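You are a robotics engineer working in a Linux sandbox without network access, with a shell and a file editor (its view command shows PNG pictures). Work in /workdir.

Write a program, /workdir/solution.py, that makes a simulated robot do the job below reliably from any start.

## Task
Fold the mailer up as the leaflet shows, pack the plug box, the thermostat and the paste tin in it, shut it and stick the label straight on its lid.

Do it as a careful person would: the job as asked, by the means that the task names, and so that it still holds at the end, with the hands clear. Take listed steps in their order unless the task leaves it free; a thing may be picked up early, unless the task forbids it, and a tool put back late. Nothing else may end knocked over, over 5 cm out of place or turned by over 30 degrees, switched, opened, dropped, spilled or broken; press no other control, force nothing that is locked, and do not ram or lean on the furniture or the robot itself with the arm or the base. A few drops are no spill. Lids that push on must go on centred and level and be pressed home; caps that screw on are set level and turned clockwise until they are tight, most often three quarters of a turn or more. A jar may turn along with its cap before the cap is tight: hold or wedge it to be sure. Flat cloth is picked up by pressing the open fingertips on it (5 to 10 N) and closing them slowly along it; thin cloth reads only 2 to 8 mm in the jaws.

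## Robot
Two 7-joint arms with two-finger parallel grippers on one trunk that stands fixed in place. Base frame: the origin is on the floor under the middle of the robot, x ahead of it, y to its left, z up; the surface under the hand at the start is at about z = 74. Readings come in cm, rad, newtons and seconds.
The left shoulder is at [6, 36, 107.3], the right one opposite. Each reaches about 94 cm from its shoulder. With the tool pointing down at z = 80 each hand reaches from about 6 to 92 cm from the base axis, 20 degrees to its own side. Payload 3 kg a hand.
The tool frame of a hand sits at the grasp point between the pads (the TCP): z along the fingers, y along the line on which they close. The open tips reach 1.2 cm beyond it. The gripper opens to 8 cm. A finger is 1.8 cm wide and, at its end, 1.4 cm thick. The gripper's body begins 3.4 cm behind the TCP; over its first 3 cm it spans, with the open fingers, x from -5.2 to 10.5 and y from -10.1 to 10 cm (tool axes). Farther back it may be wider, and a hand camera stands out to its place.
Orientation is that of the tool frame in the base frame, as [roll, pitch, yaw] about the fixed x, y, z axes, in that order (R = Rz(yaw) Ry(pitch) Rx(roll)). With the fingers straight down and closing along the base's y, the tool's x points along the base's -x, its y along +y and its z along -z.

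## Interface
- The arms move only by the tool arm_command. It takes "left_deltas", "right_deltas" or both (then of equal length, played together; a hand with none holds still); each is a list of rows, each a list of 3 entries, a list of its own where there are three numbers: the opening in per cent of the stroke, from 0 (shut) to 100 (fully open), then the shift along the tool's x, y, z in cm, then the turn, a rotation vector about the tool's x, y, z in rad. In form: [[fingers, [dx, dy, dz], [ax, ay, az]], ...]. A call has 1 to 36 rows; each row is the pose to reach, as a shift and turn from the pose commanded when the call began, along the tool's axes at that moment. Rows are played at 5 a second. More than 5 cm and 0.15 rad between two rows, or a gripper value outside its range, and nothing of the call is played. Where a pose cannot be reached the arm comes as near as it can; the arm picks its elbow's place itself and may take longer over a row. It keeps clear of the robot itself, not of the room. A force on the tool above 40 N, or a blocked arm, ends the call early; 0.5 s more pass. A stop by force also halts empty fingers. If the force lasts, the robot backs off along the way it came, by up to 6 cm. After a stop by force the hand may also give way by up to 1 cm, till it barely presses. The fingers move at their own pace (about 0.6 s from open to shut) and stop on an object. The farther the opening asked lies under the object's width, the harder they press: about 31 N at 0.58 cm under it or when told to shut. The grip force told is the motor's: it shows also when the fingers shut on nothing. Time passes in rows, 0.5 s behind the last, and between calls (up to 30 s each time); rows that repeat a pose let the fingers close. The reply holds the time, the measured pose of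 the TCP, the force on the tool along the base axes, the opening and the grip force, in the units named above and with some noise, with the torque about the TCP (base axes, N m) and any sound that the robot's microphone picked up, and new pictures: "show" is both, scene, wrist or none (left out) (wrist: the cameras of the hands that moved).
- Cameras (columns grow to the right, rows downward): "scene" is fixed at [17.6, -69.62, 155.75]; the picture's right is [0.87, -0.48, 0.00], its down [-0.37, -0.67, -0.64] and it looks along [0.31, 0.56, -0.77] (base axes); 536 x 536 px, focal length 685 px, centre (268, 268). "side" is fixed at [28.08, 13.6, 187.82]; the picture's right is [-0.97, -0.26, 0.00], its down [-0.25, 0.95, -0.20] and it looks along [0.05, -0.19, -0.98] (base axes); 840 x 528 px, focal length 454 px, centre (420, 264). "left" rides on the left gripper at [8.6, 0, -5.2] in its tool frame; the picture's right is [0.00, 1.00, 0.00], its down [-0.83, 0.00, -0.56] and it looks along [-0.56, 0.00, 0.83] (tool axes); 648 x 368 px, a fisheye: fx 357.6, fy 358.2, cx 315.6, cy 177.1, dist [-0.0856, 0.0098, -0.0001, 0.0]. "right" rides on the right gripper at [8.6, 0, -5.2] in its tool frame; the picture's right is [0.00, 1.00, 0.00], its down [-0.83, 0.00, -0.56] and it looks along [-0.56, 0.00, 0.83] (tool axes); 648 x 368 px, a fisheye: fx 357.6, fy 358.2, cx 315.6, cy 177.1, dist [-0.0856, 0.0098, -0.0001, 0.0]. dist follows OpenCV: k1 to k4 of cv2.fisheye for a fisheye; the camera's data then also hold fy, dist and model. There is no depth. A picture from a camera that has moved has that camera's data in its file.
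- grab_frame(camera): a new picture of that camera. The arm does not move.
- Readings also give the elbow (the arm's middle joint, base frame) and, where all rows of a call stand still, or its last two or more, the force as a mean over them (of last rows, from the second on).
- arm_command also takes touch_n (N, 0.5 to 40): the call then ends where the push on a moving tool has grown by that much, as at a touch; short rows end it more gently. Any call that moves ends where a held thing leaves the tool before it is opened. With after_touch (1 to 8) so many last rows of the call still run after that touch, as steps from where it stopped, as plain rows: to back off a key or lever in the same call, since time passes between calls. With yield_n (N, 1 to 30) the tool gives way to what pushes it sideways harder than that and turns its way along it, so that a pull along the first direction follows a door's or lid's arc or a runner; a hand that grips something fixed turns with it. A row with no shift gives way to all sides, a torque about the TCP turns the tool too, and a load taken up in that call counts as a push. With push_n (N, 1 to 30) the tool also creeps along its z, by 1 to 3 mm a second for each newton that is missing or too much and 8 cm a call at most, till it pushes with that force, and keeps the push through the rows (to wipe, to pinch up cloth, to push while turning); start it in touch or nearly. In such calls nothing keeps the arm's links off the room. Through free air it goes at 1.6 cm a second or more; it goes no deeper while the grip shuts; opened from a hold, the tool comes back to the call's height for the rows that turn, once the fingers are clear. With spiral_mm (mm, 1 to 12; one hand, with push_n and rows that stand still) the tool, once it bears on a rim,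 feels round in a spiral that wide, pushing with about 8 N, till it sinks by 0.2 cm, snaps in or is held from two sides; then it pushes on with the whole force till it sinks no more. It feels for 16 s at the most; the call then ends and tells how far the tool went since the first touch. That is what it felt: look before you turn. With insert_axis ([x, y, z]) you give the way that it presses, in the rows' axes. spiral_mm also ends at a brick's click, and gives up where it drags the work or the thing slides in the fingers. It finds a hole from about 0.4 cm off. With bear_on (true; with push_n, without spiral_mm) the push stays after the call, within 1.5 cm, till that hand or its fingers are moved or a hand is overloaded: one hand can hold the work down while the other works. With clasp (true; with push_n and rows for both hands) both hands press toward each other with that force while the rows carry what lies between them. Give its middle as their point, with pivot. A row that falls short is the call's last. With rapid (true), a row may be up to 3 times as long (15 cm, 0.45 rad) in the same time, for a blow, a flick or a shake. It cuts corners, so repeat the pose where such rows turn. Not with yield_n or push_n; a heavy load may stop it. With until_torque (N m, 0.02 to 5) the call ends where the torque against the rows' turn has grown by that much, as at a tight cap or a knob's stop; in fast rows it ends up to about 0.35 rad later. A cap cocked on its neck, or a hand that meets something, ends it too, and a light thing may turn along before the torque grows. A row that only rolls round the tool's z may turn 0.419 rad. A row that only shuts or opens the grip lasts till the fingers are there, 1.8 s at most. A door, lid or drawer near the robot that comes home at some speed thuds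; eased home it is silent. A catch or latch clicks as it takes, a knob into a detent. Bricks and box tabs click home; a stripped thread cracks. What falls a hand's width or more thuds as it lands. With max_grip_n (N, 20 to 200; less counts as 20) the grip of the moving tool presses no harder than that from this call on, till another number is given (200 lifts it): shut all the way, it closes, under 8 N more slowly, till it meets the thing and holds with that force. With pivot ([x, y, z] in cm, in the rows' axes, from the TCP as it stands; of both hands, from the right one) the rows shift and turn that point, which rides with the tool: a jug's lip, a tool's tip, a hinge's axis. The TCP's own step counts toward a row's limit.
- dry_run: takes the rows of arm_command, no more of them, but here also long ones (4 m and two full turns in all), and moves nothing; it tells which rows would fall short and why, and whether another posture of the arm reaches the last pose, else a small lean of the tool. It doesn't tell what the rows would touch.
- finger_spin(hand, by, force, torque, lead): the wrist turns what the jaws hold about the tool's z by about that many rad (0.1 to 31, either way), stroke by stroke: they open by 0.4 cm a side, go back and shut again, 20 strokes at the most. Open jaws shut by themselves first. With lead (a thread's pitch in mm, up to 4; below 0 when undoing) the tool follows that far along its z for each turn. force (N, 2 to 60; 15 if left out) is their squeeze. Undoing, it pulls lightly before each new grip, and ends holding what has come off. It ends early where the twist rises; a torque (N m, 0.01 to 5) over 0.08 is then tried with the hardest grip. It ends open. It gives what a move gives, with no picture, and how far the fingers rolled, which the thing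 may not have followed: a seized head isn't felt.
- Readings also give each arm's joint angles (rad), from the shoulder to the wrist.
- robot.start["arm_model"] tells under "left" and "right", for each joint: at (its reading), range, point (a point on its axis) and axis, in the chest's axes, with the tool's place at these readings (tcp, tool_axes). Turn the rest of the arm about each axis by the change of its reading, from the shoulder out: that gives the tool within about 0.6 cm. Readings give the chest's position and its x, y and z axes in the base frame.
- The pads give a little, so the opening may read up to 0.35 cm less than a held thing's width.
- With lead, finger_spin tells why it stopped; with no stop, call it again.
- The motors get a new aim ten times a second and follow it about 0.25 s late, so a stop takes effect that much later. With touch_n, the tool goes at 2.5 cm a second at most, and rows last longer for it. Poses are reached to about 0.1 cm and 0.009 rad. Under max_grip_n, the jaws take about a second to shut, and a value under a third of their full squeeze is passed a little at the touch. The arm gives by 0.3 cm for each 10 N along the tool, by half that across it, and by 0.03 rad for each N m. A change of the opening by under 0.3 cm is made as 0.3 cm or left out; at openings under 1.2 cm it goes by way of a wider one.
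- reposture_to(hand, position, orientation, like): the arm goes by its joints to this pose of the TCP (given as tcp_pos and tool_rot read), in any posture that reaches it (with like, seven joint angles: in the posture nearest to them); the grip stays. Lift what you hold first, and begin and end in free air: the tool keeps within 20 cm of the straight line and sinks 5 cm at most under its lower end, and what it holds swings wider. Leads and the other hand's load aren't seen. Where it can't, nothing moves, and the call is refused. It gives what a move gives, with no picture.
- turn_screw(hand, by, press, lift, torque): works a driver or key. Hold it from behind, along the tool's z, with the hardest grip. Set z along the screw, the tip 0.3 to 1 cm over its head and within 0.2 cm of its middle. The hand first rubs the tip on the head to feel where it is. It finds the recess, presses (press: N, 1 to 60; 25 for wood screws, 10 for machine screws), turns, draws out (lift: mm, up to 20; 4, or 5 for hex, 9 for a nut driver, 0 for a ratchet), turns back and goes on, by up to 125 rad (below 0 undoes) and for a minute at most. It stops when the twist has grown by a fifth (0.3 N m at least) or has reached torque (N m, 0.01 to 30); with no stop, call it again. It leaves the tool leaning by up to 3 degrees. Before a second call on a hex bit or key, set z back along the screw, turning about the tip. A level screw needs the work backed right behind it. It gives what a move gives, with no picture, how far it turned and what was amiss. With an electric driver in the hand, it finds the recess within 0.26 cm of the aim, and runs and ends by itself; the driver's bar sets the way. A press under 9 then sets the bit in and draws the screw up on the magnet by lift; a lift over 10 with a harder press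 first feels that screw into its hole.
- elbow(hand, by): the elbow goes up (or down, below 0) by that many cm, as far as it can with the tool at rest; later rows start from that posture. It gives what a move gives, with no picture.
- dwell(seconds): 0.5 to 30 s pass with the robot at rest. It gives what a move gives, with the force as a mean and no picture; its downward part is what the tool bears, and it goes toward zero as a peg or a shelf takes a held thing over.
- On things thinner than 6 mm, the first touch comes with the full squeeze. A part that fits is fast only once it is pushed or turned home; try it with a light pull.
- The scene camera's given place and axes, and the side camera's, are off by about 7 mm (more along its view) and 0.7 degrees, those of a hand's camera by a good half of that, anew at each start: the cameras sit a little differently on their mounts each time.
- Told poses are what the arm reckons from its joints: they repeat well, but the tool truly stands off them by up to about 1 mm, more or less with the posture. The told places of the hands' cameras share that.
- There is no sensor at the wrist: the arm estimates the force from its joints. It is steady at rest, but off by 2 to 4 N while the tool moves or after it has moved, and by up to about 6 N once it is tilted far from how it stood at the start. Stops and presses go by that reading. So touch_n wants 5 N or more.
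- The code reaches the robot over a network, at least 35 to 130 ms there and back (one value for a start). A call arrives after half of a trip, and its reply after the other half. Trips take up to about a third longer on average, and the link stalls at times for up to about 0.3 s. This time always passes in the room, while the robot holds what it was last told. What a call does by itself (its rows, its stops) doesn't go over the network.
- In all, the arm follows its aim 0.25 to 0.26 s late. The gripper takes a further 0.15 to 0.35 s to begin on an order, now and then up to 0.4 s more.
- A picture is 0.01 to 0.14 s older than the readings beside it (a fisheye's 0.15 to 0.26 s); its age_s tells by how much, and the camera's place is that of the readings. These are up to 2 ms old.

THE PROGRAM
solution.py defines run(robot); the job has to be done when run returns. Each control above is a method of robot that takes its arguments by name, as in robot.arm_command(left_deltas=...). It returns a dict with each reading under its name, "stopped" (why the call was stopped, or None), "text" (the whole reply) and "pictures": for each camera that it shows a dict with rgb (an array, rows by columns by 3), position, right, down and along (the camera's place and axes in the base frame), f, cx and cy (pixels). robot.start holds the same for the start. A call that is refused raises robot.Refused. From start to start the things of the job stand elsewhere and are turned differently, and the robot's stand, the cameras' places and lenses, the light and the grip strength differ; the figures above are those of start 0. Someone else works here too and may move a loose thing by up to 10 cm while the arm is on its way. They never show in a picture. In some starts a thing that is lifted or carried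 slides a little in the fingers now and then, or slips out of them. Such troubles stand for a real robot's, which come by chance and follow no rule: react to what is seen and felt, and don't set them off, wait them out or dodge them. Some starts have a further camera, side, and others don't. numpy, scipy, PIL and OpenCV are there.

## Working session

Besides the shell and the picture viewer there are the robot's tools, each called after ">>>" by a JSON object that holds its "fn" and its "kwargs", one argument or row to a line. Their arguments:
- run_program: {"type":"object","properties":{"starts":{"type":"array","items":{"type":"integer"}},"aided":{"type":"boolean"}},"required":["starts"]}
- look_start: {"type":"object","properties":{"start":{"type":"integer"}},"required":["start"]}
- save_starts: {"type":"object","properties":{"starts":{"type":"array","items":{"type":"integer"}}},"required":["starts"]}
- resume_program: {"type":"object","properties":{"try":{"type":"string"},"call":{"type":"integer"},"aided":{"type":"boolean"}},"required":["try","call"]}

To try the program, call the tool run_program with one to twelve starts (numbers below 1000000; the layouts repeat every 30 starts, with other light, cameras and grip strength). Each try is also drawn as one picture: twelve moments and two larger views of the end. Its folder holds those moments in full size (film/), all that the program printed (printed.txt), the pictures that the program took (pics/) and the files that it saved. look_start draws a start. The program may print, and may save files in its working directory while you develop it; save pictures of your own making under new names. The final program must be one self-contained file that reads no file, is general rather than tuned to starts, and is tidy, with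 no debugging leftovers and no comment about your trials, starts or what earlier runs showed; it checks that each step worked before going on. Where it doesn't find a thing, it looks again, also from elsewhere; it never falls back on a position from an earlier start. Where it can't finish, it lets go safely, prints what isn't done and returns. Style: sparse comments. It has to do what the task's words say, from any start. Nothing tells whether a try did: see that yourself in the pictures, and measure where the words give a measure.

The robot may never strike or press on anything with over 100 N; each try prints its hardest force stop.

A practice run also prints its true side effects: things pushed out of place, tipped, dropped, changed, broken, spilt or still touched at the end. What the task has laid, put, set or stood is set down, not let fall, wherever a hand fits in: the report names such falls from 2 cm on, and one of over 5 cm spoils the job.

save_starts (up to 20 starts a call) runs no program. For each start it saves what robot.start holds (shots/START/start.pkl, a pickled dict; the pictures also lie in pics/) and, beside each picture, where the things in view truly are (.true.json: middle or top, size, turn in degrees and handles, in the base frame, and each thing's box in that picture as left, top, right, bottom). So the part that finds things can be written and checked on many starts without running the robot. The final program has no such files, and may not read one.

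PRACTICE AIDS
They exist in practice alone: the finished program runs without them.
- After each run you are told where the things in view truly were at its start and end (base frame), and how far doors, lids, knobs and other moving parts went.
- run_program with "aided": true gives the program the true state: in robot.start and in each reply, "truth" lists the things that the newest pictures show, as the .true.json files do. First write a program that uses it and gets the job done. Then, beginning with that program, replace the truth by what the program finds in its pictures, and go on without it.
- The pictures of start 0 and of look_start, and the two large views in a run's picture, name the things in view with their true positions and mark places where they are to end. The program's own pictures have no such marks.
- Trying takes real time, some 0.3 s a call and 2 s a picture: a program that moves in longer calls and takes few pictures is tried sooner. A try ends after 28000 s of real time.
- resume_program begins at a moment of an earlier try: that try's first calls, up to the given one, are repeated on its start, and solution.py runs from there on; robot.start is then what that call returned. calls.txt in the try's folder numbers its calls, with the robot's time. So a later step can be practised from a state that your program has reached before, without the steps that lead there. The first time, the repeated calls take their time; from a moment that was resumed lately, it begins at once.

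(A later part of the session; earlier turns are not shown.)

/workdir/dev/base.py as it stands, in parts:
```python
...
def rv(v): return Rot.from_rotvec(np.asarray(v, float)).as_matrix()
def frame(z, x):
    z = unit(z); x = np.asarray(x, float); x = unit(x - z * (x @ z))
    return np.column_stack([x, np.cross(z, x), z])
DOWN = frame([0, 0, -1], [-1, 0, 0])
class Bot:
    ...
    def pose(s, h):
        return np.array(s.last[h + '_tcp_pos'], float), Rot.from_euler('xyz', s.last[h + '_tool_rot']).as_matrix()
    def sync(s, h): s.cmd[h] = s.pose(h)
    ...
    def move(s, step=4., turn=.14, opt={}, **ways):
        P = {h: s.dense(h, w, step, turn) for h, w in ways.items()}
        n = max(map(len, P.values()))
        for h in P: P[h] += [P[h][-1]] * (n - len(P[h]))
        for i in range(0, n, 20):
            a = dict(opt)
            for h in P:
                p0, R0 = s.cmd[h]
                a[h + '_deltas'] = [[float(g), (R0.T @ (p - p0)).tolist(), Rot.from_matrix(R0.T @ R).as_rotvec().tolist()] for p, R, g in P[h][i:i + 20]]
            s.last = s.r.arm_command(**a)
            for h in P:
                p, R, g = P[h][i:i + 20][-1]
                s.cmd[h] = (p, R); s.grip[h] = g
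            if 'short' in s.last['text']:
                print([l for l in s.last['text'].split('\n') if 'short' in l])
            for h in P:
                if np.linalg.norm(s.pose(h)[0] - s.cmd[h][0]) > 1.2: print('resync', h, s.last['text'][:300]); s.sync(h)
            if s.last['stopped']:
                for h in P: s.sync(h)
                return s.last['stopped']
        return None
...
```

View /workdir/pics/a.png

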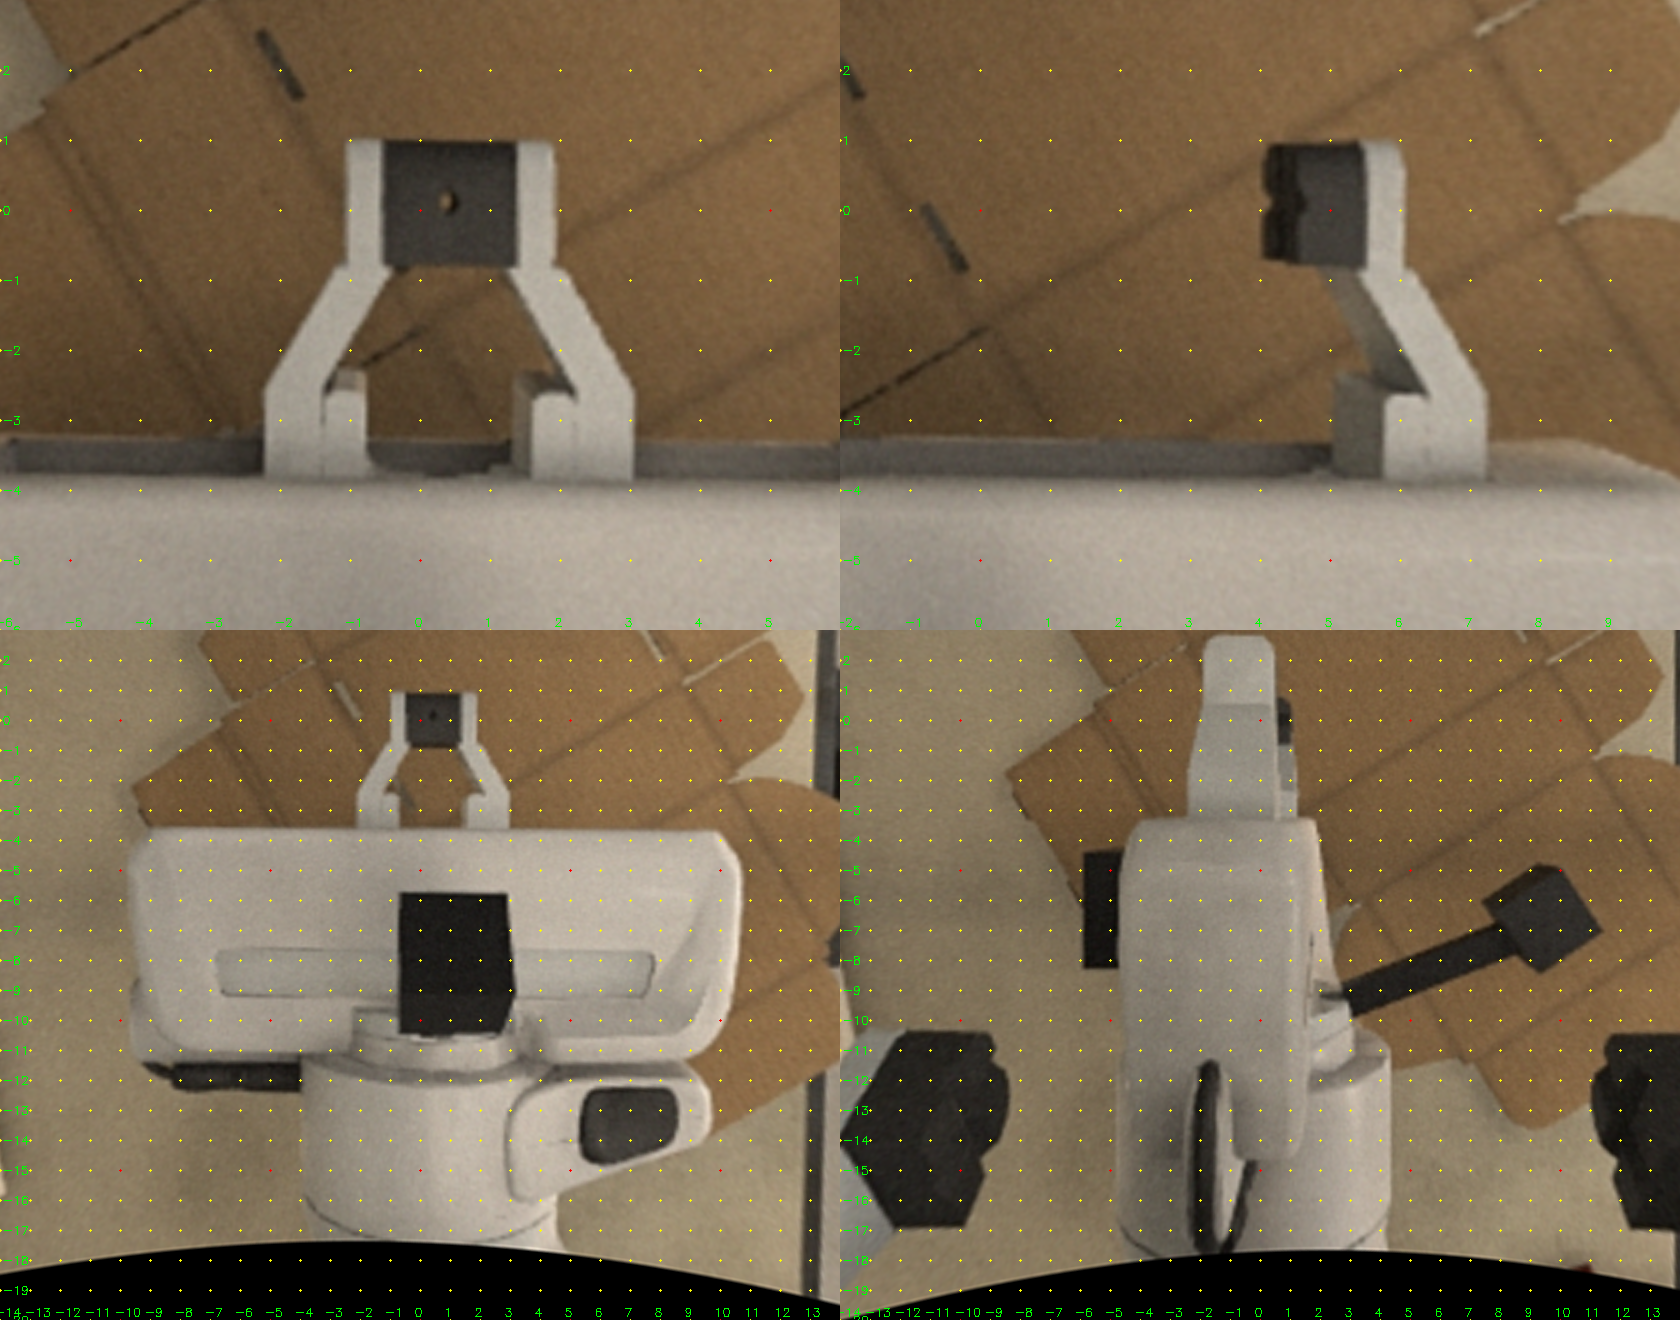

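```bash
cd /workdir; cat >> dev/base.py <<'EOF'

def truth(robot, cams=('side', 'scene')):
    T = {}
    for c in cams:
        for t in robot.grab_frame(camera=c)['truth']: T.setdefault(t['name'], t)
    return T
def angles(T):
    ab = lambda n: ''.join(w[0] for w in n.split()[1:]).upper() if len(n.split()) > 2 else 'LID'
    m = T.get('mailer', {})
    return '%s y%s t%s | ' % (m.get('centre'), m.get('yaw'), m.get('tilt')) + ' '.join('%s=%d' % (ab(n), t['now']) for n, t in sorted(T.items()) if 'now' in t)
class MF:
    def __init__(s, xy, yaw, z=74.):
        s.o = np.array([xy[0], xy[1], z]); s.R = rv([0, 0, np.radians(yaw)])
    def p(s, *a): return s.o + s.R @ np.array(a, float)
    def v(s, *a): return s.R @ np.array(a, float)
def brief(b, h):
    L = b.last
    return '%s pos %s F %s w %s %s' % (h, L[h + '_tcp_pos'], L[h + '_wrist_force'], L[h + '_grip_width'], L['stopped'] or '')
EOF
cat > dev/e4.py <<'EOF'
def run(robot):
    b = Bot(robot)
    T = {t['name']: t for t in robot.start['truth']}
    M = MF(T['mailer']['centre'], T['mailer']['yaw'])
    Rr = frame([0, 0, -1], M.v(0, -1, 0))
    b.move(left=[([50, 30, 105], DOWN, 100)], right=[(M.p(4, -15, 6), Rr, 0)])
    b.move(right=[(M.p(4, -15, 2), Rr, 0)])
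    b.move(step=.25, right=[(M.p(4, -15, 0), Rr)], opt=dict(touch_n=5)); print('table', brief(b, 'right'))
    b.sync('right'); b.move(right=[(M.p(4, -15, 3), Rr)]); b.sync('right')
    b.move(right=[(M.p(0, 0, 3), Rr, 100)]); b.move(right=[(M.p(0, 0, 2), Rr, 100)])
    b.move(step=.25, right=[(M.p(0, 0, 0), Rr)], opt=dict(touch_n=5)); print('card', brief(b, 'right'))
    p, R = b.pose('right'); b.sync('right')
    for dz in (0, .1, .2, .3):
        b.move(right=[(p - [0, 0, dz], R)] * 3); print(dz, brief(b, 'right'))
    p = p - [0, 0, .15]
    b.move(step=1, right=[(p + [5, 0, 0], R)]); print(brief(b, 'right')); print(angles(truth(robot, ['side'])))
    b.move(step=1, turn=.05, right=[(p + [5, 0, 0], rv([0, 0, np.radians(-7)]) @ R)]); print(brief(b, 'right')); print(angles(truth(robot, ['side'])))
    b.move(step=1, turn=.05, right=[(p + [3, 5, 0], rv([0, 0, np.radians(-27)]) @ R)]); print(brief(b, 'right')); print(angles(truth(robot, ['side'])))
    b.move(step=1, turn=.05, right=[(p + [3, 5, 0], rv([0, 0, np.radians(-7)]) @ R)]); print(brief(b, 'right'))
    b.move(right=[(p + [3, 5, 10], DOWN)]); T = truth(robot, ['side']); print(angles(T))
    M = MF(T['mailer']['centre'], T['mailer']['yaw'])
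    Rr = frame([0, 0, -1], M.v(0, -1, 0))
    b.move(right=[(M.p(4, -15, 6), Rr, 0)])
    Rl = frame(M.v(.3, -.3, -1), M.v(0, 1, 0))
    Rl = frame(M.v(0, -.5, -1), M.v(0, -1, 0))
    b.move(left=[(M.p(-5, 8, 12), Rl, 0)]); b.move(left=[(M.p(-5, 8, 2.5), Rl, 0)])
    b.move(step=.25, left=[(M.p(-5, 8, 0), Rl)], opt=dict(touch_n=8)); print('hold', brief(b, 'left'))
    p, R = b.pose('left'); b.sync('left'); b.move(left=[(p - [0, 0, .2], R)] * 2); print('hold', brief(b, 'left'))
    print(angles(truth(robot)))
EOF
cat dev/base.py dev/e4.py > solution.py
```

```text
(no output)
```

>>> {"fn": "run_program", "kwargs": {
  "starts": [15],
  "aided": true
}}

```text
start 15: the program ran to its end; ended at 31 s after 27 calls; force stops 2, the hardest at 40 N; side effects: order box back is still touched; picture: runs/006_start15/film.png
truly, at the start (base frame, cm): mailer middle [54.0, -5.3, 74.1], turned -83.0 degrees; plug box middle [47.8, 32.7, 74.9], turned -22.0 degrees; mailer inside top [54.4, -5.3, 74.3], turned -83.0 degrees; thermostat middle [82.0, 23.6, 76.2], turned 160.0 degrees; paste tin middle [58.5, 25.8, 75.2], turned 167.0 degrees; label middle [64.7, -35.7, 81.5], turned -121.0 degrees; label feeder middle [66.9, -37.0, 77.7], turned -121.0 degrees; mailer left inner wall middle [51.6, 14.3, 74.1], turned to 0.0 degrees (shut 90.0, open 0.0); mailer right inner wall middle [56.4, -24.9, 74.1], turned to 0.0 degrees (shut 90.0, open 0.0); mailer right wall top middle [56.0, -21.4, 74.1], turned to 0.0 degrees (shut 90.0, open 0.0); mailer right outer wall middle [55.5, -17.8, 74.1], turned to 0.0 degrees (shut 90.0, open 0.0); mailer right back ear middle [64.6, -15.9, 74.1], turned to 0.0 degrees (shut 90.0, open 0.0); mailer left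 wall top middle [52.1, 10.8, 74.1], turned to 0.0 degrees (shut 90.0, open 0.0); mailer left outer wall middle [52.5, 7.2, 74.1], turned to 0.0 degrees (shut 90.0, open 0.0); mailer right front ear middle [46.2, -18.1, 74.1], turned to -0.0 degrees (shut 90.0, open 0.0); mailer right lid wing middle [73.9, -13.6, 74.1], turned to 0.0 degrees (shut 90.0, open 0.0)
truly, at the end (base frame, cm): mailer middle [54.6, -4.3, 74.2], turned -84.0 degrees; plug box middle [47.8, 32.7, 74.9], turned -22.0 degrees; mailer inside top [55.0, -4.2, 74.3], turned -84.0 degrees; thermostat middle [82.0, 23.6, 76.2], turned 160.0 degrees; paste tin middle [58.5, 25.8, 75.2], turned 167.0 degrees; label middle [64.7, -35.7, 81.5], turned -121.0 degrees; mailer back wall middle [63.9, -3.2, 74.1], turned to 0.0 degrees (shut 90.0, open 0.0); mailer left back ear middle [62.5, 8.4, 74.2], turned to 0.0 degrees (shut 90.0, open 0.0); mailer front wall middle [45.3, -5.3, 74.2], turned to 0.1 degrees (shut 90.0, open 0.0); mailer left outer wall middle [53.2, 8.3, 74.2], turned to 0.0 degrees (shut 90.0, open 0.0); mailer right front ear middle [46.7, -16.9, 74.2], turned to 0.0 degrees (shut 90.0, open 0.0); mailer lid middle [73.1, -2.2, 74.2], turned to 0.0 degrees (shut 90.0, open 0.0); mailer left lid wing middle [72.0, 8.4, 74.2], turned to 0.0 degrees (shut 90.0, open 0.0); mailer left wall top middle [52.8, 11.8, 74.2], turned to 0.0 degrees (shut 90.0, open 0.0); mailer left inner wall middle [52.4, 15.3, 74.2], turned to 0.0 degrees (shut 90.0, open 0.0); mailer right back ear middle [65.1, -14.9, 74.2], turned to 0.0 degrees (shut 90.0, open 0.0)
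truly, parts that move: mailer left inner wall turns from 90 (shut) to 0 (open) degrees: 0 at the start, 0 to 0 on the way, 0 at the end; mailer right inner wall turns from 90 (shut) to 0 (open) degrees: 0 at the start, 0 to 0 on the way, -0 at the end; mailer right wall top turns from 90 (shut) to 0 (open) degrees: 0 at the start, 0 to 0 on the way, -0 at the end; mailer right outer wall turns from 90 (shut) to 0 (open) degrees: 0 at the start, 0 to 0 on the way, 0 at the end; mailer right back ear turns from 90 (shut) to 0 (open) degrees: 0 at the start, 0 to 0 on the way, 0 at the end; mailer left wall top turns from 90 (shut) to 0 (open) degrees: 0 at the start, 0 to 0 on the way, 0 at the end; mailer left outer wall turns from 90 (shut) to 0 (open) degrees: 0 at the start, 0 to 0 on the way, 0 at the end; mailer right front ear turns from 90 (shut) to 0 (open) degrees: -0 at the start, -0 to -0 on the way, 0 at the end
9.99, 30.01, 104.97]
left_tool_rot: [3.142, 0.0, -3.141]
left_wrist_force: [-1.1, 0.1, -0.6]
left_torque: [-0.05, -0.06, 0.04]
left_grip_width: 8.0
left_grasp_force: 0.1
left_joint angles: [0.072, -0.286, 0.061, 2.44, 0.021, 0.988, 0.119]
left_elbow: [4.98, 35.6, 139.91]
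r
card right pos [54.02, -5.34, 75.55] F [-0.9, 0.4, 2.8] w 7.94 stopped in row 5 (right hand): the force on the tool changed by as much as was asked; the commanded pose now lies on the row's line, as far along as the tool got
0 right pos [54.02, -5.34, 75.55] F [-0.9, 0.5, 2.8] w 7.94 
0.1 right pos [54.02, -5.34, 75.54] F [-0.8, 0.7, 5.0] w 7.94 
0.2 right pos [54.02, -5.34, 75.54] F [-1.7, 0.1, 7.5] w 7.94 
0.3 right pos [54.02, -5.34, 75.53] F [-2.4, -0.3, 9.9] w 7.94 
resync right clock: 15.3
left_tcp_pos: [49.99, 30.01, 104.96]
left_tool_rot: [3.142, 0.0, -3.141]
left_wrist_force: [-1.1, -0.1, -0.3]
left_torque: [-0.04, -0.06, 0.05]
left_grip_width: 8.0
left_grasp_force: 0.2
left_joint angles: [0.072, -0.286, 0.061, 2.44, 0.021, 0.988, 0.119]
left_elbow: [4.98, 35.6, 139.91]
right pos [54.86, -5.34, 75.52] F [-1.8, 1.3, 3.0] w 7.94 stopped in row 3 (right hand): the force on the tool passed its limit at 40 N (the readings are from after the stop); the commanded pose is now the measured one
[54.4, -5.3, 74.1] y-83.0 t0 | BW=0 FW=0 LBE=0 LFE=0 LOW=0 LWT=0 RBE=0 RFE=0 ROW=0 RWT=0
right pos [59.0, -5.28, 75.52] F [-3.3, 1.5, 2.7] w 7.94 
[55.0, -5.2, 74.1] y-83.0 t0 | BW=0 FW=0 LBE=0 LOW=0 LWT=0 LID=0 RBE=0 RFE=0 ROW=0 RWT=0
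right pos [57.01, -0.31, 75.53] F [0.1, -1.4, 3.3] w 7.94 
[54.5, -4.2, 74.1] y-85.0 t0 | BW=0 FW=0 LBE=0 LFE=0 LIW=0 LOW=0 LWT=0 LID=0 RBE=0 ROW=0
right pos [57.04, -0.23, 75.51] F [-1.4, -1.0, 4.1] w 7.94 
[54.5, -4.2, 74.1] y-84.0 t0 | BW=0 FW=0 LBE=0 LFE=0 LIW=0 LOW=0 LWT=0 LID=0 RBE=0 ROW=0
resync left clock: 29.8
left_tcp_pos: [61.97, 1.63, 75.8]
left_tool_rot: [3.138, -0.463, -3.037]
left_wrist_force: [-1.9, -0.8, 0.1]
left_torque: [0.15, -0.2, -0.01]
left_grip_width: 0.0
left_grasp_force: 21.5
left_joint angles: [0.34, 1.016, 0.201, 1.3, 0.08, 1.227, 0.543]
left_elbow: [34.8, 24.1, 117.11]
righ
hold left pos [61.97, 1.63, 75.8] F [-1.9, -0.8, 0.1] w 0.0 stopped in row 6 (left hand): the force on the tool changed by as much as was asked; the commanded pose now lies on the row's line, as far along as the tool got
hold left pos [61.99, 1.62, 75.79] F [-3.5, 0.0, 4.2] w 0.0 
[54.6, -4.3, 74.2] y-84.0 t0 | BW=0 FW=0 LBE=0 LIW=0 LLW=0 LOW=0 LWT=0 LID=0 RBE=0 RFE=0
```

```bash
cd /workdir; grep -a "^table" runs/006_start15/printed.txt; tail -3 runs/006_start15/calls.txt
python3 - <<'EOF'
s=open('dev/base.py').read()
s=s.replace("print('resync', h, s.last['text'][:300]); s.sync(h)","s.sync(h)")
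open('dev/base.py','w').write(s)
EOF
cat > dev/e5.py <<'EOF'
def run(robot):
    b = Bot(robot)
    T = truth(robot, ['side'])
    M = MF(T['mailer']['centre'], T['mailer']['yaw'])
    p, R = b.pose('left'); b.move(left=[(p - [0, 0, .3], R)] * 3); print('hold', brief(b, 'left'))
    Rr = frame([0, 0, -1], M.v(0, -1, 0))
    X = 4.5
    b.move(right=[(M.p(X, -14.3, 2), Rr, 0)]); b.move(step=.3, right=[(M.p(X, -14.3, 1.33), Rr, 0)]); print(brief(b, 'right'))
    for y in (-13.8, -13.6, -13.5, -13.4, -13.3):
        b.move(step=.1, right=[(M.p(X, y, 1.33), Rr, 0)]); print(y, brief(b, 'right'), b.last['left_wrist_force'])
    r = 6.25
    for a0, a1 in ((0, 10), (10, 20), (20, 40), (40, 60)):
        b.move(right=[(M.p(X, -6.15 - .9 - r * np.cos(a), 1.33 + r * np.sin(a)), Rr) for a in np.radians(np.arange(a0 + 2, a1 + 1, 2))])
        print(a1, brief(b, 'right'), b.last['left_wrist_force']); print(angles(truth(robot, ['right'])))
    p, R = b.cmd['right']
    b.move(right=[(p + M.v(0, -5, 0), R)]); print(angles(truth(robot, ['right', 'scene'])))
    robot.dwell(seconds=10);  print(angles(truth(robot, ['right'])))
EOF
cat dev/base.py dev/e5.py > solution.py
```

```text
table right pos [39.59, -11.04, 75.24] F [-0.2, 0.7, 1.4] w 0.0 stopped in row 6 (right hand): the force on the tool passed its limit at 40 N (the readings are from after the stop); the commanded pose is now the measured one
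25 30.8 s arm_command
26 30.8 s grab_frame
27 30.9 s grab_frame
```

>>> {"fn": "resume_program", "kwargs": {
  "try": "006_start15",
  "call": 27,
  "aided": true
}}

```text
start 15: the program ran to its end; ended at 60 s after 22 calls; force stops 2, the hardest at 40 N; side effects: order box back is still touched; picture: runs/007_start15/film.png
truly, at the start (base frame, cm): mailer middle [54.0, -5.3, 74.1], turned -83.0 degrees; plug box middle [47.8, 32.7, 74.9], turned -22.0 degrees; mailer inside top [54.4, -5.3, 74.3], turned -83.0 degrees; thermostat middle [82.0, 23.6, 76.2], turned 160.0 degrees; paste tin middle [58.5, 25.8, 75.2], turned 167.0 degrees; label middle [64.7, -35.7, 81.5], turned -121.0 degrees; label feeder middle [66.9, -37.0, 77.7], turned -121.0 degrees; mailer left inner wall middle [51.6, 14.3, 74.1], turned to 0.0 degrees (shut 90.0, open 0.0); mailer right inner wall middle [56.4, -24.9, 74.1], turned to 0.0 degrees (shut 90.0, open 0.0); mailer right wall top middle [56.0, -21.4, 74.1], turned to 0.0 degrees (shut 90.0, open 0.0); mailer right outer wall middle [55.5, -17.8, 74.1], turned to 0.0 degrees (shut 90.0, open 0.0); mailer right back ear middle [64.6, -15.9, 74.1], turned to 0.0 degrees (shut 90.0, open 0.0); mailer left wall top middle [52.1, 10.8, 74.1], turned to 0.0 degrees (shut 90.0, open 0.0); mailer left outer wall middle [52.5, 7.2, 74.1], turned to 0.0 degrees (shut 90.0, open 0.0); mailer right front ear middle [46.2, -18.1, 74.1], turned to -0.0 degrees (shut 90.0, open 0.0); mailer right lid wing middle [73.9, -13.6, 74.1], turned to 0.0 degrees (shut 90.0, open 0.0)
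truly, at the end (base frame, cm): mailer middle [54.7, -4.3, 74.2], turned -83.0 degrees; plug box middle [47.8, 32.7, 74.9], turned -22.0 degrees; mailer inside top [55.1, -4.2, 74.3], turned -83.0 degrees; thermostat middle [82.0, 23.6, 76.2], turned 160.0 degrees; paste tin middle [58.5, 25.8, 75.2], turned 167.0 degrees; label middle [64.7, -35.7, 81.5], turned -121.0 degrees; mailer back wall middle [64.1, -3.2, 74.1], turned to 0.0 degrees (shut 90.0, open 0.0); mailer left back ear middle [62.5, 8.4, 74.2], turned to 0.0 degrees (shut 90.0, open 0.0); mailer front wall middle [45.4, -5.4, 74.2], turned to 0.0 degrees (shut 90.0, open 0.0); mailer left outer wall middle [53.2, 8.2, 74.2], turned to 0.0 degrees (shut 90.0, open 0.0); mailer right front ear middle [46.9, -17.0, 74.2], turned to 0.0 degrees (shut 90.0, open 0.0); mailer lid middle [73.2, -2.1, 74.1], turned to 0.0 degrees (shut 90.0, open 0.0); mailer left lid wing middle [72.1, 8.4, 74.2], turned to 0.0 degrees (shut 90.0, open 0.0); mailer left wall top middle [52.8, 11.8, 74.2], turned to 0.0 degrees (shut 90.0, open 0.0); mailer left inner wall middle [52.4, 15.3, 74.2], turned to 0.0 degrees (shut 90.0, open 0.0); mailer right back ear middle [65.3, -14.9, 74.2], turned to 0.0 degrees (shut 90.0, open 0.0)
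truly, parts that move: mailer left inner wall turns from 90 (shut) to 0 (open) degrees: 0 at the start, 0 to 0 on the way, 0 at the end; mailer right inner wall turns from 90 (shut) to 0 (open) degrees: 0 at the start, 0 to 0 on the way, -0 at the end; mailer right wall top turns from 90 (shut) to 0 (open) degrees: 0 at the start, 0 to 0 on the way, -0 at the end; mailer right outer wall turns from 90 (shut) to 0 (open) degrees: 0 at the start, 0 to 0 on the way, 0 at the end; mailer right back ear turns from 90 (shut) to 0 (open) degrees: 0 at the start, 0 to 0 on the way, 0 at the end; mailer left wall top turns from 90 (shut) to 0 (open) degrees: 0 at the start, 0 to 0 on the way, 0 at the end; mailer left outer wall turns from 90 (shut) to 0 (open) degrees: 0 at the start, 0 to 0 on the way, 0 at the end; mailer right front ear turns from 90 (shut) to 0 (open) degrees: -0 at the start, -0 to -0 on the way, 0 at the end
hold left pos [61.96, 1.61, 75.74] F [-4.7, 0.6, 10.2] w 0.0 
right pos [40.8, -10.23, 75.31] F [-0.8, 0.8, 1.3] w 0.0 
-13.8 right pos [41.33, -10.24, 75.38] F [-1.8, 0.1, 0.7] w 0.0  [-4.2, 0.1, 9.8]
-13.6 right pos [41.46, -10.21, 75.4] F [-1.8, 0.3, 0.6] w 0.0  [-4.6, 0.2, 10.2]
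-13.5 right pos [41.62, -10.14, 75.36] F [-2.3, 0.3, 0.2] w 0.0  [-4.3, 0.5, 10.1]
-13.4 right pos [41.67, -10.19, 75.37] F [-2.6, 0.4, -0.3] w 0.0  [-4.2, 0.3, 9.9]
-13.3 right pos [41.69, -10.23, 75.34] F [-3.8, -0.9, 0.0] w 0.0  [-3.5, 0.3, 9.5]
10 right pos [41.9, -10.21, 76.39] F [-2.6, -0.1, -0.2] w 0.0  [-2.6, -0.2, 9.4]
[54.7, -4.3, 74.2] y-83.0 t0 | BW=0 FW=0 LBE=0 LFE=0 LLW=0 LOW=0 LWT=0 LID=0 RFE=0 ROW=0
20 right pos [42.21, -10.17, 77.53] F [-1.7, 1.2, 0.6] w 0.0  [-2.6, -0.3, 9.5]
[54.7, -4.3, 74.2] y-83.0 t0 | BW=0 FW=0 LBE=0 LIW=0 LLW=0 LOW=0 LWT=0 LID=0 RFE=0 ROW=0
40 right pos [43.31, -10.01, 79.4] F [-2.1, 1.2, -0.3] w 0.0  [-2.5, -0.1, 9.1]
[54.7, -4.3, 74.2] y-83.0 t0 | BW=0 FW=0 LBE=0 LIW=0 LLW=0 LOW=0 LWT=0 LID=0 RFE=0 ROW=0
60 right pos [44.92, -9.84, 80.79] F [-2.6, 0.3, 1.4] w 0.0  [-2.1, -0.2, 8.7]
[54.7, -4.3, 74.2] y-83.0 t0 | BW=0 FW=0 LBE=0 LIW=0 LLW=0 LOW=0 LWT=0 LID=0 RFE=0 ROW=0
[54.7, -4.3, 74.2] y-83.0 t0 | BW=0 FW=0 LBE=0 LIW=0 LLW=0 LOW=0 LWT=0 LID=0 RBE=0 RFE=0
[54.7, -4.3, 74.2] y-83.0 t0 | BW=0 FW=0 LBE=0 LIW=0 LLW=0 LOW=0 LWT=0 LID=0 RBE=0 RFE=0
```

```bash
cd /workdir; cat >> dev/base.py <<'EOF'
PIV = {'front wall': (0, -6.14), 'back wall': (0, 6.14), 'left outer wall': (-9.33, 0), 'right outer wall': (9.33, 0),
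       'left wall top': (-15.83, 0), 'right wall top': (15.83, 0), 'left inner wall': (-16.52, 0), 'right inner wall': (16.52, 0),
       'lid': (0, 12.65), 'tuck flap': (0, 24.63), 'left lid wing': (-8.22, 18.48), 'right lid wing': (8.22, 18.48),
       'left back ear': (-9, 9.48), 'right back ear': (9, 9.48), 'left front ear': (-9, -9.48), 'right front ear': (9, -9.48)}
def true_frame(T):
    A = [(0, 0)]; B = [T['mailer']['centre'][:2]]
    for n, q in PIV.items():
        t = T.get('mailer ' + n)
        if t and t['pivot'][2] < 74.35: A.append(q); B.append(t['pivot'][:2])
    A = np.array(A, float) @ [1, 1j]; B = np.array(B, float) @ [1, 1j]
    y0 = np.radians(T['mailer']['yaw'])
    r = np.sum((B - B.mean()) * np.conj(A - A.mean())) + 30 * np.exp(1j * y0); r /= abs(r)
    o = B.mean() - r * A.mean()
    return MF((o.real, o.imag), np.degrees(np.angle(r)))
def loc(M, b, h):
    return '%s %s F %s' % (h[0], np.round(M.R.T @ (b.pose(h)[0] - M.o), 2), np.round(M.R.T @ np.array(b.last[h + '_wrist_force']), 1))
EOF
cat > dev/e5.py <<'EOF'
def run(robot):
    b = Bot(robot)
    p, R = b.pose('left'); b.move(left=[(p - [0, 0, .55], R)] * 3); print('hold', brief(b, 'left'))
    X = 4.5
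    for kind, tilt, depth in (('x', 0, .6), ('x', 4, .6), ('pad', 4, .4), ('y', 3, .5)):
        M = true_frame(truth(robot, ['side']))
        print('---', kind, tilt, depth, M.o)
        t = np.radians(tilt); z = M.v(0, np.sin(t), -np.cos(t))
        if kind == 'x': Rr = frame(z, M.v(0, -1, 0)); g = 0; lead = np.array([-.9, 0, 1.22]); trail = np.array([.9, 0, 1.22])
        else:
            Rr = frame(z, M.v(1, 0, 0)); sg = np.sign(Rr[:, 1] @ M.v(0, 1, 0))
            if kind == 'pad': g = 100; lead = np.array([0, -4 * sg, 1.22]); trail = np.array([0, -5.4 * sg, 1.22])
            else: g = 0; lead = np.array([0, 1.4 * sg, 1.22]); trail = np.array([0, -1.4 * sg, 1.22])
        dz = (Rr @ (lead - trail))[2] + .03
        at = lambda y, h: (M.p(X, y, dz + h) - Rr @ lead, Rr, g)
        b.move(right=[at(-13.3, 5)]); b.move(right=[at(-13.3, 1)]); b.move(step=.25, right=[at(-13.3, 0)])
        for d in (-.2, depth / 2, depth):
            b.move(step=.1, right=[at(-12.65 + d, 0)]); print(d, loc(M, b, 'right'), loc(M, b, 'left'))
        r = 6.5 - depth
        for a0, a1 in ((0, 3), (3, 12)):
            b.move(right=[at(-6.15 - r * np.cos(a), r * np.sin(a)) for a in np.radians(np.arange(a0 + 1, a1 + 1, 1))])
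            print(a1, loc(M, b, 'right'), loc(M, b, 'left')); T = truth(robot, ['right']); print('   FW', T.get('mailer front wall', {}).get('now'), T['mailer']['centre'])
        p, R = b.cmd['right']
        b.move(right=[(p + M.v(0, -2, 0), R), (p + M.v(0, -2, 5), R)]); print(angles(truth(robot, ['side'])))
EOF
cat dev/base.py dev/e5.py > solution.py
```

```text
(no output)
```

>>> {"fn": "resume_program", "kwargs": {
  "try": "006_start15",
  "call": 27,
  "aided": true
}}

```text
start 15: the program ran to its end; ended at 85 s after 53 calls; force stops 0; side effects: order box back is still touched; picture: runs/008_start15/film.png
truly, at the start (base frame, cm): mailer middle [54.0, -5.3, 74.1], turned -83.0 degrees; plug box middle [47.8, 32.7, 74.9], turned -22.0 degrees; mailer inside top [54.4, -5.3, 74.3], turned -83.0 degrees; thermostat middle [82.0, 23.6, 76.2], turned 160.0 degrees; paste tin middle [58.5, 25.8, 75.2], turned 167.0 degrees; label middle [64.7, -35.7, 81.5], turned -121.0 degrees; label feeder middle [66.9, -37.0, 77.7], turned -121.0 degrees; mailer left inner wall middle [51.6, 14.3, 74.1], turned to 0.0 degrees (shut 90.0, open 0.0); mailer right inner wall middle [56.4, -24.9, 74.1], turned to 0.0 degrees (shut 90.0, open 0.0); mailer right wall top middle [56.0, -21.4, 74.1], turned to 0.0 degrees (shut 90.0, open 0.0); mailer right outer wall middle [55.5, -17.8, 74.1], turned to 0.0 degrees (shut 90.0, open 0.0); mailer right back ear middle [64.6, -15.9, 74.1], turned to 0.0 degrees (shut 90.0, open 0.0); mailer left wall top middle [52.1, 10.8, 74.1], turned to 0.0 degrees (shut 90.0, open 0.0); mailer left outer wall middle [52.5, 7.2, 74.1], turned to 0.0 degrees (shut 90.0, open 0.0); mailer right front ear middle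 [46.2, -18.1, 74.1], turned to -0.0 degrees (shut 90.0, open 0.0); mailer right lid wing middle [73.9, -13.6, 74.1], turned to 0.0 degrees (shut 90.0, open 0.0)
truly, at the end (base frame, cm): mailer middle [55.4, -4.7, 74.2], turned -80.0 degrees; plug box middle [47.8, 32.7, 74.9], turned -22.0 degrees; mailer inside top [55.8, -4.6, 74.3], turned -80.0 degrees; thermostat middle [82.0, 23.6, 76.2], turned 160.0 degrees; paste tin middle [58.5, 25.8, 75.2], turned 167.0 degrees; label middle [64.7, -35.7, 81.5], turned -121.0 degrees; mailer back wall middle [64.7, -3.0, 74.1], turned to 0.0 degrees (shut 90.0, open 0.0); mailer left back ear middle [62.4, 8.5, 74.2], turned to 0.1 degrees (shut 90.0, open 0.0); mailer front wall middle [46.2, -6.4, 74.2], turned to 0.9 degrees (shut 90.0, open 0.0); mailer left outer wall middle [53.1, 7.7, 74.2], turned to 0.2 degrees (shut 90.0, open 0.0); mailer lid middle [73.8, -1.3, 74.1], turned to 0.0 degrees (shut 90.0, open 0.0); mailer right front ear middle [48.4, -17.9, 74.2], turned to 0.0 degrees (shut 90.0, open 0.0); mailer left lid wing middle [71.9, 9.1, 74.2], turned to 0.1 degrees (shut 90.0, open 0.0); mailer left wall top middle [52.5, 11.2, 74.2], turned to 0.0 degrees (shut 90.0, open 0.0); mailer left inner wall middle [51.8, 14.7, 74.2], turned to -0.0 degrees (shut 90.0, open 0.0); mailer right back ear middle [66.7, -14.6, 74.2], turned to 0.0 degrees (shut 90.0, open 0.0)
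truly, parts that move: mailer left inner wall turns from 90 (shut) to 0 (open) degrees: 0 at the start, 0 to 0 on the way, -0 at the end; mailer right inner wall turns from 90 (shut) to 0 (open) degrees: 0 at the start, 0 to 0 on the way, 0 at the end; mailer right wall top turns from 90 (shut) to 0 (open) degrees: 0 at the start, 0 to 0 on the way, -0 at the end; mailer right outer wall turns from 90 (shut) to 0 (open) degrees: 0 at the start, 0 to 0.1 on the way, 0.1 at the end; mailer right back ear turns from 90 (shut) to 0 (open) degrees: 0 at the start, 0 to 0 on the way, 0 at the end; mailer left wall top turns from 90 (shut) to 0 (open) degrees: 0 at the start, 0 to 0 on the way, 0 at the end; mailer left outer wall turns from 90 (shut) to 0 (open) degrees: 0 at the start, 0 to 0.3 on the way, 0.2 at the end; mailer right front ear turns from 90 (shut) to 0 (open) degrees: -0 at the start, -0 to -0 on the way, 0 at the end
 r [  4.53 -13.8    1.29] F [-0.7 -2.   0.9] l [-4.98  8.06  1.73] F [-0.9 -4.4 14. ]
0.3 r [  4.56 -13.39   1.23] F [-0.8 -5.3  1.1] l [-4.98  8.11  1.73] F [-0.5 -3.2 12.9]
0.6 r [  4.58 -13.14   1.23] F [ 2.2 -8.1  2.8] l [-5.03  8.22  1.76] F [ 0.   0.1 10.9]
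3 r [  4.55 -13.13   1.43] F [ 2.  -6.8  1.3] l [-5.03  8.22  1.76] F [-0.4 -0.6 11.6]
   FW -0.1 [54.9, -4.3, 74.2]
12 r [  4.51 -12.88   2.53] F [ 0.3 -1.4 -0.1] l [-5.01  8.25  1.76] F [-0.9 -0.1 11.6]
   FW 0.6 [55.0, -4.4, 74.2]
[55.0, -4.4, 74.2] y-82.0 t0 | BW=0 FW=0 LBE=0 LIW=0 LLW=0 LOW=0 LWT=0 LID=0 RBE=0 RFE=0
--- x 4 0.6 [54.99777466 -4.39331262 74.        ]
-0.2 r [  4.47 -13.86   1.29] F [-0.9 -2.1  0.7] l [-5.01  7.96  1.76] F [-1.5 -1.  12.1]
0.3 r [  4.46 -13.42   1.29] F [-0.8 -5.4  0.3] l [-5.01  8.01  1.76] F [-0.3  0.1 11.8]
0.6 r [  4.49 -13.21   1.28] F [-1.  -6.1  0.6] l [-5.01  8.06  1.75] F [-0.4  1.6 11.1]
3 r [  4.52 -12.98   1.65] F [-1.4 -2.2  0.5] l [-5.01  8.07  1.75] F [-0.3  1.5 11.2]
   FW 0.5 [55.3, -4.6, 74.2]
12 r [  4.43 -12.92   2.52] F [-1.1 -1.1 -0.8] l [-5.01  8.06  1.75] F [-0.4  1.4 11. ]
   FW 0.5 [55.3, -4.6, 74.2]
[55.3, -4.6, 74.2] y-80.0 t0 | BW=0 FW=0 LBE=0 LIW=0 LLW=0 LOW=0 LWT=0 LID=0 RBE=0 RFE=0
--- pad 4 0.4 [55.29220278 -4.63214389 74.        ]
-0.2 r [ 4.53 -8.97  1.67] F [-2.6 -2.5  0.6] l [-5.    7.88  1.75] F [-1.   0.2 11.6]
0.2 r [ 4.5  -8.73  1.59] F [-2.1 -5.6  0.6] l [-5.    7.88  1.75] F [-0.7  0.3 11.4]
0.4 r [ 4.56 -8.65  1.54] F [  0.8 -10.3   2.9] l [-5.    7.91  1.75] F [-0.6  0.9 11.1]
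3 r [ 4.57 -8.59  1.87] F [-1.2 -7.4  0.5] l [-5.01  7.93  1.75] F [-0.6  1.2 11.3]
   FW -0.0 [55.3, -4.7, 74.3]
12 r [ 4.57 -8.52  2.8 ] F [ 1.4 -9.   0.1] l [-5.04  7.97  1.74] F [-0.6  1.9 10.5]
   FW 0.9 [55.4, -4.7, 74.5]
[55.4, -4.7, 74.2] y-80.0 t0 | BW=0 FW=0 LBE=0 LIW=0 LLW=0 LOW=0 LWT=0 LID=0 RFE=0 ROW=0
--- y 3 0.5 [55.35666451 -4.69797855 74.        ]
-0.2 r [  4.45 -14.36   1.37] F [-0.5 -1.9  1.9] l [-5.05  7.89  1.75] F [-1.8 -0.4 11.8]
0.25 r [  4.48 -14.04   1.33] F [-0.5 -4.9  1.1] l [-5.05  7.9   1.75] F [-1.7 -0.1 11.5]
0.5 r [  4.58 -13.9    1.3 ] F [ 1.8 -9.1  0.7] l [-5.07  7.96  1.75] F [-1.3  1.2 10.8]
3 r [  4.59 -13.85   1.54] F [ 1.9 -9.7 -0.2] l [-5.07  7.96  1.76] F [-1.4  1.6 10.9]
   FW -0.0 [55.4, -4.7, 74.2]
12 r [  4.6  -13.77   2.47] F [ 2.2 -9.4 -0.5] l [-5.08  7.98  1.76] F [-1.5  2.1 10.8]
   FW 1.0 [55.5, -4.7, 74.5]
[55.4, -4.7, 74.2] y-80.0 t0 | BW=0 FW=0 LBE=0 LIW=0 LLW=0 LOW=0 LWT=0 LID=0 RBE=0 RFE=0
```

```bash
cd /workdir; cat > dev/e5.py <<'EOF'
def run(robot):
    b = Bot(robot)
    M = true_frame(truth(robot, ['side']))
    Rl = b.pose('left')[1]
    b.move(left=[(M.p(-5, 8, 3), Rl), (M.p(-5, 3, 3), Rl)]); b.move(step=.3, left=[(M.p(-5, 3, 1.8), Rl)]); b.move(step=.1, left=[(M.p(-5, 3, 1.1), Rl)])
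    print('hold', loc(M, b, 'left'))
    X = 6.5
    def rep(tag):
        T = truth(robot, ['right']); 
        if 'mailer front wall' not in T or 'mailer' not in T: T = truth(robot, ['right', 'side', 'scene'])
        print(tag, loc(M, b, 'right'), loc(M, b, 'left'), 'FW', T.get('mailer front wall', {}).get('now'), T['mailer']['centre'], T['mailer']['tilt'])
        return T.get('mailer front wall', {}).get('now')
    depth = .45
    t = np.radians(3); z = M.v(0, np.sin(t), -np.cos(t))
    Rr = frame(z, M.v(1, 0, 0)); sg = np.sign(Rr[:, 1] @ M.v(0, 1, 0))
    g = 0; lead = np.array([0, 1.4 * sg, 1.22]); trail = np.array([0, -1.4 * sg, 1.22])
    dz = (Rr @ (lead - trail))[2] + .03
    at = lambda y, h: (M.p(X, y, dz + h) - Rr @ lead, Rr, g)
    b.move(right=[at(-13.3, 5)]); b.move(right=[at(-13.3, 1)]); b.move(step=.25, right=[at(-13.3, 0)])
    b.move(step=.1, right=[at(-12.65 + depth, 0)])
    r = 6.5 - depth
    for a0, a1 in ((0, 10), (10, 20), (20, 30), (30, 44)):
        b.move(right=[at(-6.15 - r * np.cos(a), r * np.sin(a)) for a in np.radians(np.arange(a0 + 2, a1 + 1, 2))])
        rep(a1)
    p, R = b.cmd['right']
    b.move(step=1, right=[(p + M.v(0, -4, 0), R)]); rep('free')
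    robot.dwell(seconds=10); rep('free 10')
    # push on the outer face with the tilted fingertips
    Rr = frame(M.v(0, 1, -1), M.v(0, -1, 1))
    tip = lambda y, h: (M.p(4, y, h) - Rr @ np.array([-.9, 0, 1.22]), Rr, 0)
    b.move(right=[(p + M.v(0, -4, 6), R), tip(-16, 8), tip(-15, 1.8)])
    b.move(step=1, right=[tip(-11, 1.8)]); a = rep('under')
    for top in (60, 75, 90, 105, 120):
        arc = [tip(-6.15 - 4.5 * np.cos(a) - .15 * np.sin(a), .15 + 4.5 * np.sin(a)) for a in np.radians(np.arange(25, top + 1, 5))]
        b.move(right=arc); rep('push %d' % top)
        b.move(right=arc[::-2] + [tip(-12.5, 1.8)]); rep('   free')
    robot.dwell(seconds=20); rep('free 20')
EOF
cat dev/base.py dev/e5.py > solution.py
```

```text
(no output)
```

>>> {"fn": "resume_program", "kwargs": {
  "try": "006_start15",
  "call": 27,
  "aided": true
}}

```text
start 15: the program ran to its end; ended at 100 s after 45 calls; force stops 10, the hardest at 52 N; side effects: none; picture: runs/009_start15/film.png
truly, at the start (base frame, cm): mailer middle [54.0, -5.3, 74.1], turned -83.0 degrees; plug box middle [47.8, 32.7, 74.9], turned -22.0 degrees; mailer inside top [54.4, -5.3, 74.3], turned -83.0 degrees; thermostat middle [82.0, 23.6, 76.2], turned 160.0 degrees; paste tin middle [58.5, 25.8, 75.2], turned 167.0 degrees; label middle [64.7, -35.7, 81.5], turned -121.0 degrees; label feeder middle [66.9, -37.0, 77.7], turned -121.0 degrees; mailer left inner wall middle [51.6, 14.3, 74.1], turned to 0.0 degrees (shut 90.0, open 0.0); mailer right inner wall middle [56.4, -24.9, 74.1], turned to 0.0 degrees (shut 90.0, open 0.0); mailer right wall top middle [56.0, -21.4, 74.1], turned to 0.0 degrees (shut 90.0, open 0.0); mailer right outer wall middle [55.5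, -17.8, 74.1], turned to 0.0 degrees (shut 90.0, open 0.0); mailer right back ear middle [64.6, -15.9, 74.1], turned to 0.0 degrees (shut 90.0, open 0.0); mailer left wall top middle [52.1, 10.8, 74.1], turned to 0.0 degrees (shut 90.0, open 0.0); mailer left outer wall middle [52.5, 7.2, 74.1], turned to 0.0 degrees (shut 90.0, open 0.0); mailer right front ear middle [46.2, -18.1, 74.1], turned to -0.0 degrees (shut 90.0, open 0.0); mailer right lid wing middle [73.9, -13.6, 74.1], turned to 0.0 degrees (shut 90.0, open 0.0)
truly, at the end (base frame, cm): mailer middle [54.8, -4.4, 74.1], turned -83.0 degrees; plug box middle [47.8, 32.7, 74.9], turned -22.0 degrees; mailer inside top [55.2, -4.3, 74.3], turned -83.0 degrees; thermostat middle [82.0, 23.6, 76.2], turned 160.0 degrees; paste tin middle [58.5, 25.8, 75.2], turned 167.0 degrees; label middle [64.7, -35.7, 81.5], turned -121.0 degrees; mailer front wall middle [45.5, -5.5, 74.2], turned to 0.0 degrees (shut 90.0, open 0.0); mailer back wall middle [64.2, -3.2, 74.1], turned to -0.0 degrees (shut 90.0, open 0.0); mailer left outer wall middle [53.4, 8.2, 74.2], turned to 0.0 degrees (shut 90.0, open 0.0); mailer left back ear middle [62.7, 8.4, 74.2], turned to 0.0 degrees (shut 90.0, open 0.0); mailer right front ear middle [47.0, -17.1, 74.2], turned to 0.0 degrees (shut 90.0, open 0.0); mailer left wall top middle [52.9, 11.7, 74.2], turned to 0.0 degrees (shut 90.0, open 0.0); mailer left front ear middle [44.3, 6.2, 74.2], turned to 0.0 degrees (shut 90.0, open 0.0); mailer left inner wall middle [52.5, 15.2, 74.2], turned to 0.0 degrees (shut 90.0, open 0.0); mailer lid middle [73.4, -2.2, 74.2], turned to 0.0 degrees (shut 90.0, open 0.0); mailer left lid wing middle [72.2, 8.4, 74.2], turned to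 0.0 degrees (shut 90.0, open 0.0)
truly, parts that move: mailer left inner wall turns from 90 (shut) to 0 (open) degrees: 0 at the start, 0 to 0 on the way, 0 at the end; mailer right inner wall turns from 90 (shut) to 0 (open) degrees: 0 at the start, 0 to 0 on the way, 0 at the end; mailer right wall top turns from 90 (shut) to 0 (open) degrees: 0 at the start, 0 to 0 on the way, 0 at the end; mailer right outer wall turns from 90 (shut) to 0 (open) degrees: 0 at the start, 0 to 0.1 on the way, 0 at the end; mailer right back ear turns from 90 (shut) to 0 (open) degrees: 0 at the start, 0 to 0 on the way, 0 at the end; mailer left wall top turns from 90 (shut) to 0 (open) degrees: 0 at the start, 0 to 0 on the way, 0 at the end; mailer left outer wall turns from 90 (shut) to 0 (open) degrees: 0 at the start, 0 to 0 on the way, 0 at the end; mailer right front ear turns from 90 (shut) to 0 (open) degrees: -0 at the start, -0 to -0 on the way, 0 at the end
hold l [-4.95  2.99  1.75] F [-3.4 -7.8 17.7]
10 r [  6.59 -13.7    2.32] F [ 1.1 -4.5 -1.5] l [-4.89  3.12  1.75] F [-1.2 -4.2 15.7] FW 8.5 [54.8, -4.3, 74.1] 0
20 r [  6.51 -13.3    3.39] F [-0.4 -2.6 -0.2] l [-4.89  3.14  1.75] F [-0.9 -4.1 15.5] FW -0.0 [54.8, -4.3, 74.1] 0
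30 r [  6.48 -12.85   4.38] F [-0.8 -2.4 -0.2] l [-4.89  3.14  1.75] F [-0.7 -3.9 15.2] FW -0.0 [54.8, -4.3, 74.1] 0
44 r [  6.45 -11.94   5.49] F [-1.  -2.3 -0.8] l [-4.89  3.14  1.75] F [-0.6 -4.1 15.7] FW 0.0 [54.8, -4.3, 74.1] 0
free r [  6.52 -15.94   5.54] F [-0.6 -0.6  1.1] l [-4.89  3.14  1.75] F [-0.9 -3.2 15. ] FW 0.0 [54.8, -4.3, 74.1] 0
free 10 r [  6.52 -15.94   5.54] F [-0.6 -0.6  1.1] l [-4.89  3.14  1.75] F [-0.9 -3.2 15. ] FW 0.0 [54.8, -4.3, 74.1] 0
under r [  3.82 -15.23   1.32] F [ -1.8 -32.4  17.5] l [-4.89  3.14  1.76] F [ 0.5 -2.3 13.6] FW 0.0 [54.8, -4.3, 74.1] 0
push 60 r [  3.79 -15.23   1.28] F [-2.6 -4.5  1.8] l [-4.82  3.27  1.77] F [ 1.  -0.9  2.9] FW 0.0 [54.9, -4.4, 74.1] 0
   free r [  3.79 -15.2    1.62] F [-2.  -5.1  1.2] l [-4.85  3.18  1.77] F [ 1.6 -2.2 -1.3] FW 0.0 [54.8, -4.4, 74.1] 0
push 75 r [  3.69 -15.2    1.67] F [-4.1 -5.2  0.7] l [-4.83  3.2   1.79] F [ 1.3 -2.5 -1.2] FW 0.0 [54.8, -4.4, 74.1] 0
   free r [  3.72 -15.19   1.77] F [-1.6 -8.1  1.6] l [-4.83  3.19  1.78] F [ 1.3 -0.9 -1.9] FW 0.0 [54.8, -4.4, 74.1] 0
push 90 r [  3.69 -15.19   1.75] F [-2.7 -7.  -0.8] l [-4.83  3.2   1.78] F [ 1.1 -1.3 -2.2] FW 0.0 [54.8, -4.4, 74.1] 0
   free r [  3.63 -15.17   1.88] F [-2.6 -7.1  2.5] l [-4.84  3.19  1.78] F [ 1.2 -1.2 -2.3] FW 0.0 [54.8, -4.4, 74.1] 0
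push 105 r [  3.55 -15.14   2.01] F [-3.7 -7.4  1.5] l [-4.84  3.2   1.79] F [ 1.5 -1.  -2.3] FW 0.0 [54.8, -4.4, 74.1] 0
   free r [  3.49 -15.09   1.97] F [-2.6 -7.3  3.9] l [-4.85  3.21  1.78] F [ 0.9 -0.3 -2.4] FW 0.0 [54.8, -4.4, 74.1] 0
push 120 r [  3.4  -15.08   2.04] F [-3.6 -7.   3.4] l [-4.84  3.2   1.78] F [ 1.  -0.8 -2. ] FW 0.0 [54.8, -4.4, 74.1] 0
   free r [  3.37 -15.05   1.99] F [-2.5 -6.9  3. ] l [-4.85  3.19  1.78] F [ 0.7 -0.7 -2. ] FW 0.0 [54.8, -4.4, 74.1] 0
free 20 r [  3.37 -15.05   1.99] F [-2.5 -6.9  3. ] l [-4.85  3.19  1.78] F [ 0.7 -0.7 -2. ] FW 0.0 [54.8, -4.4, 74.1] 0
```

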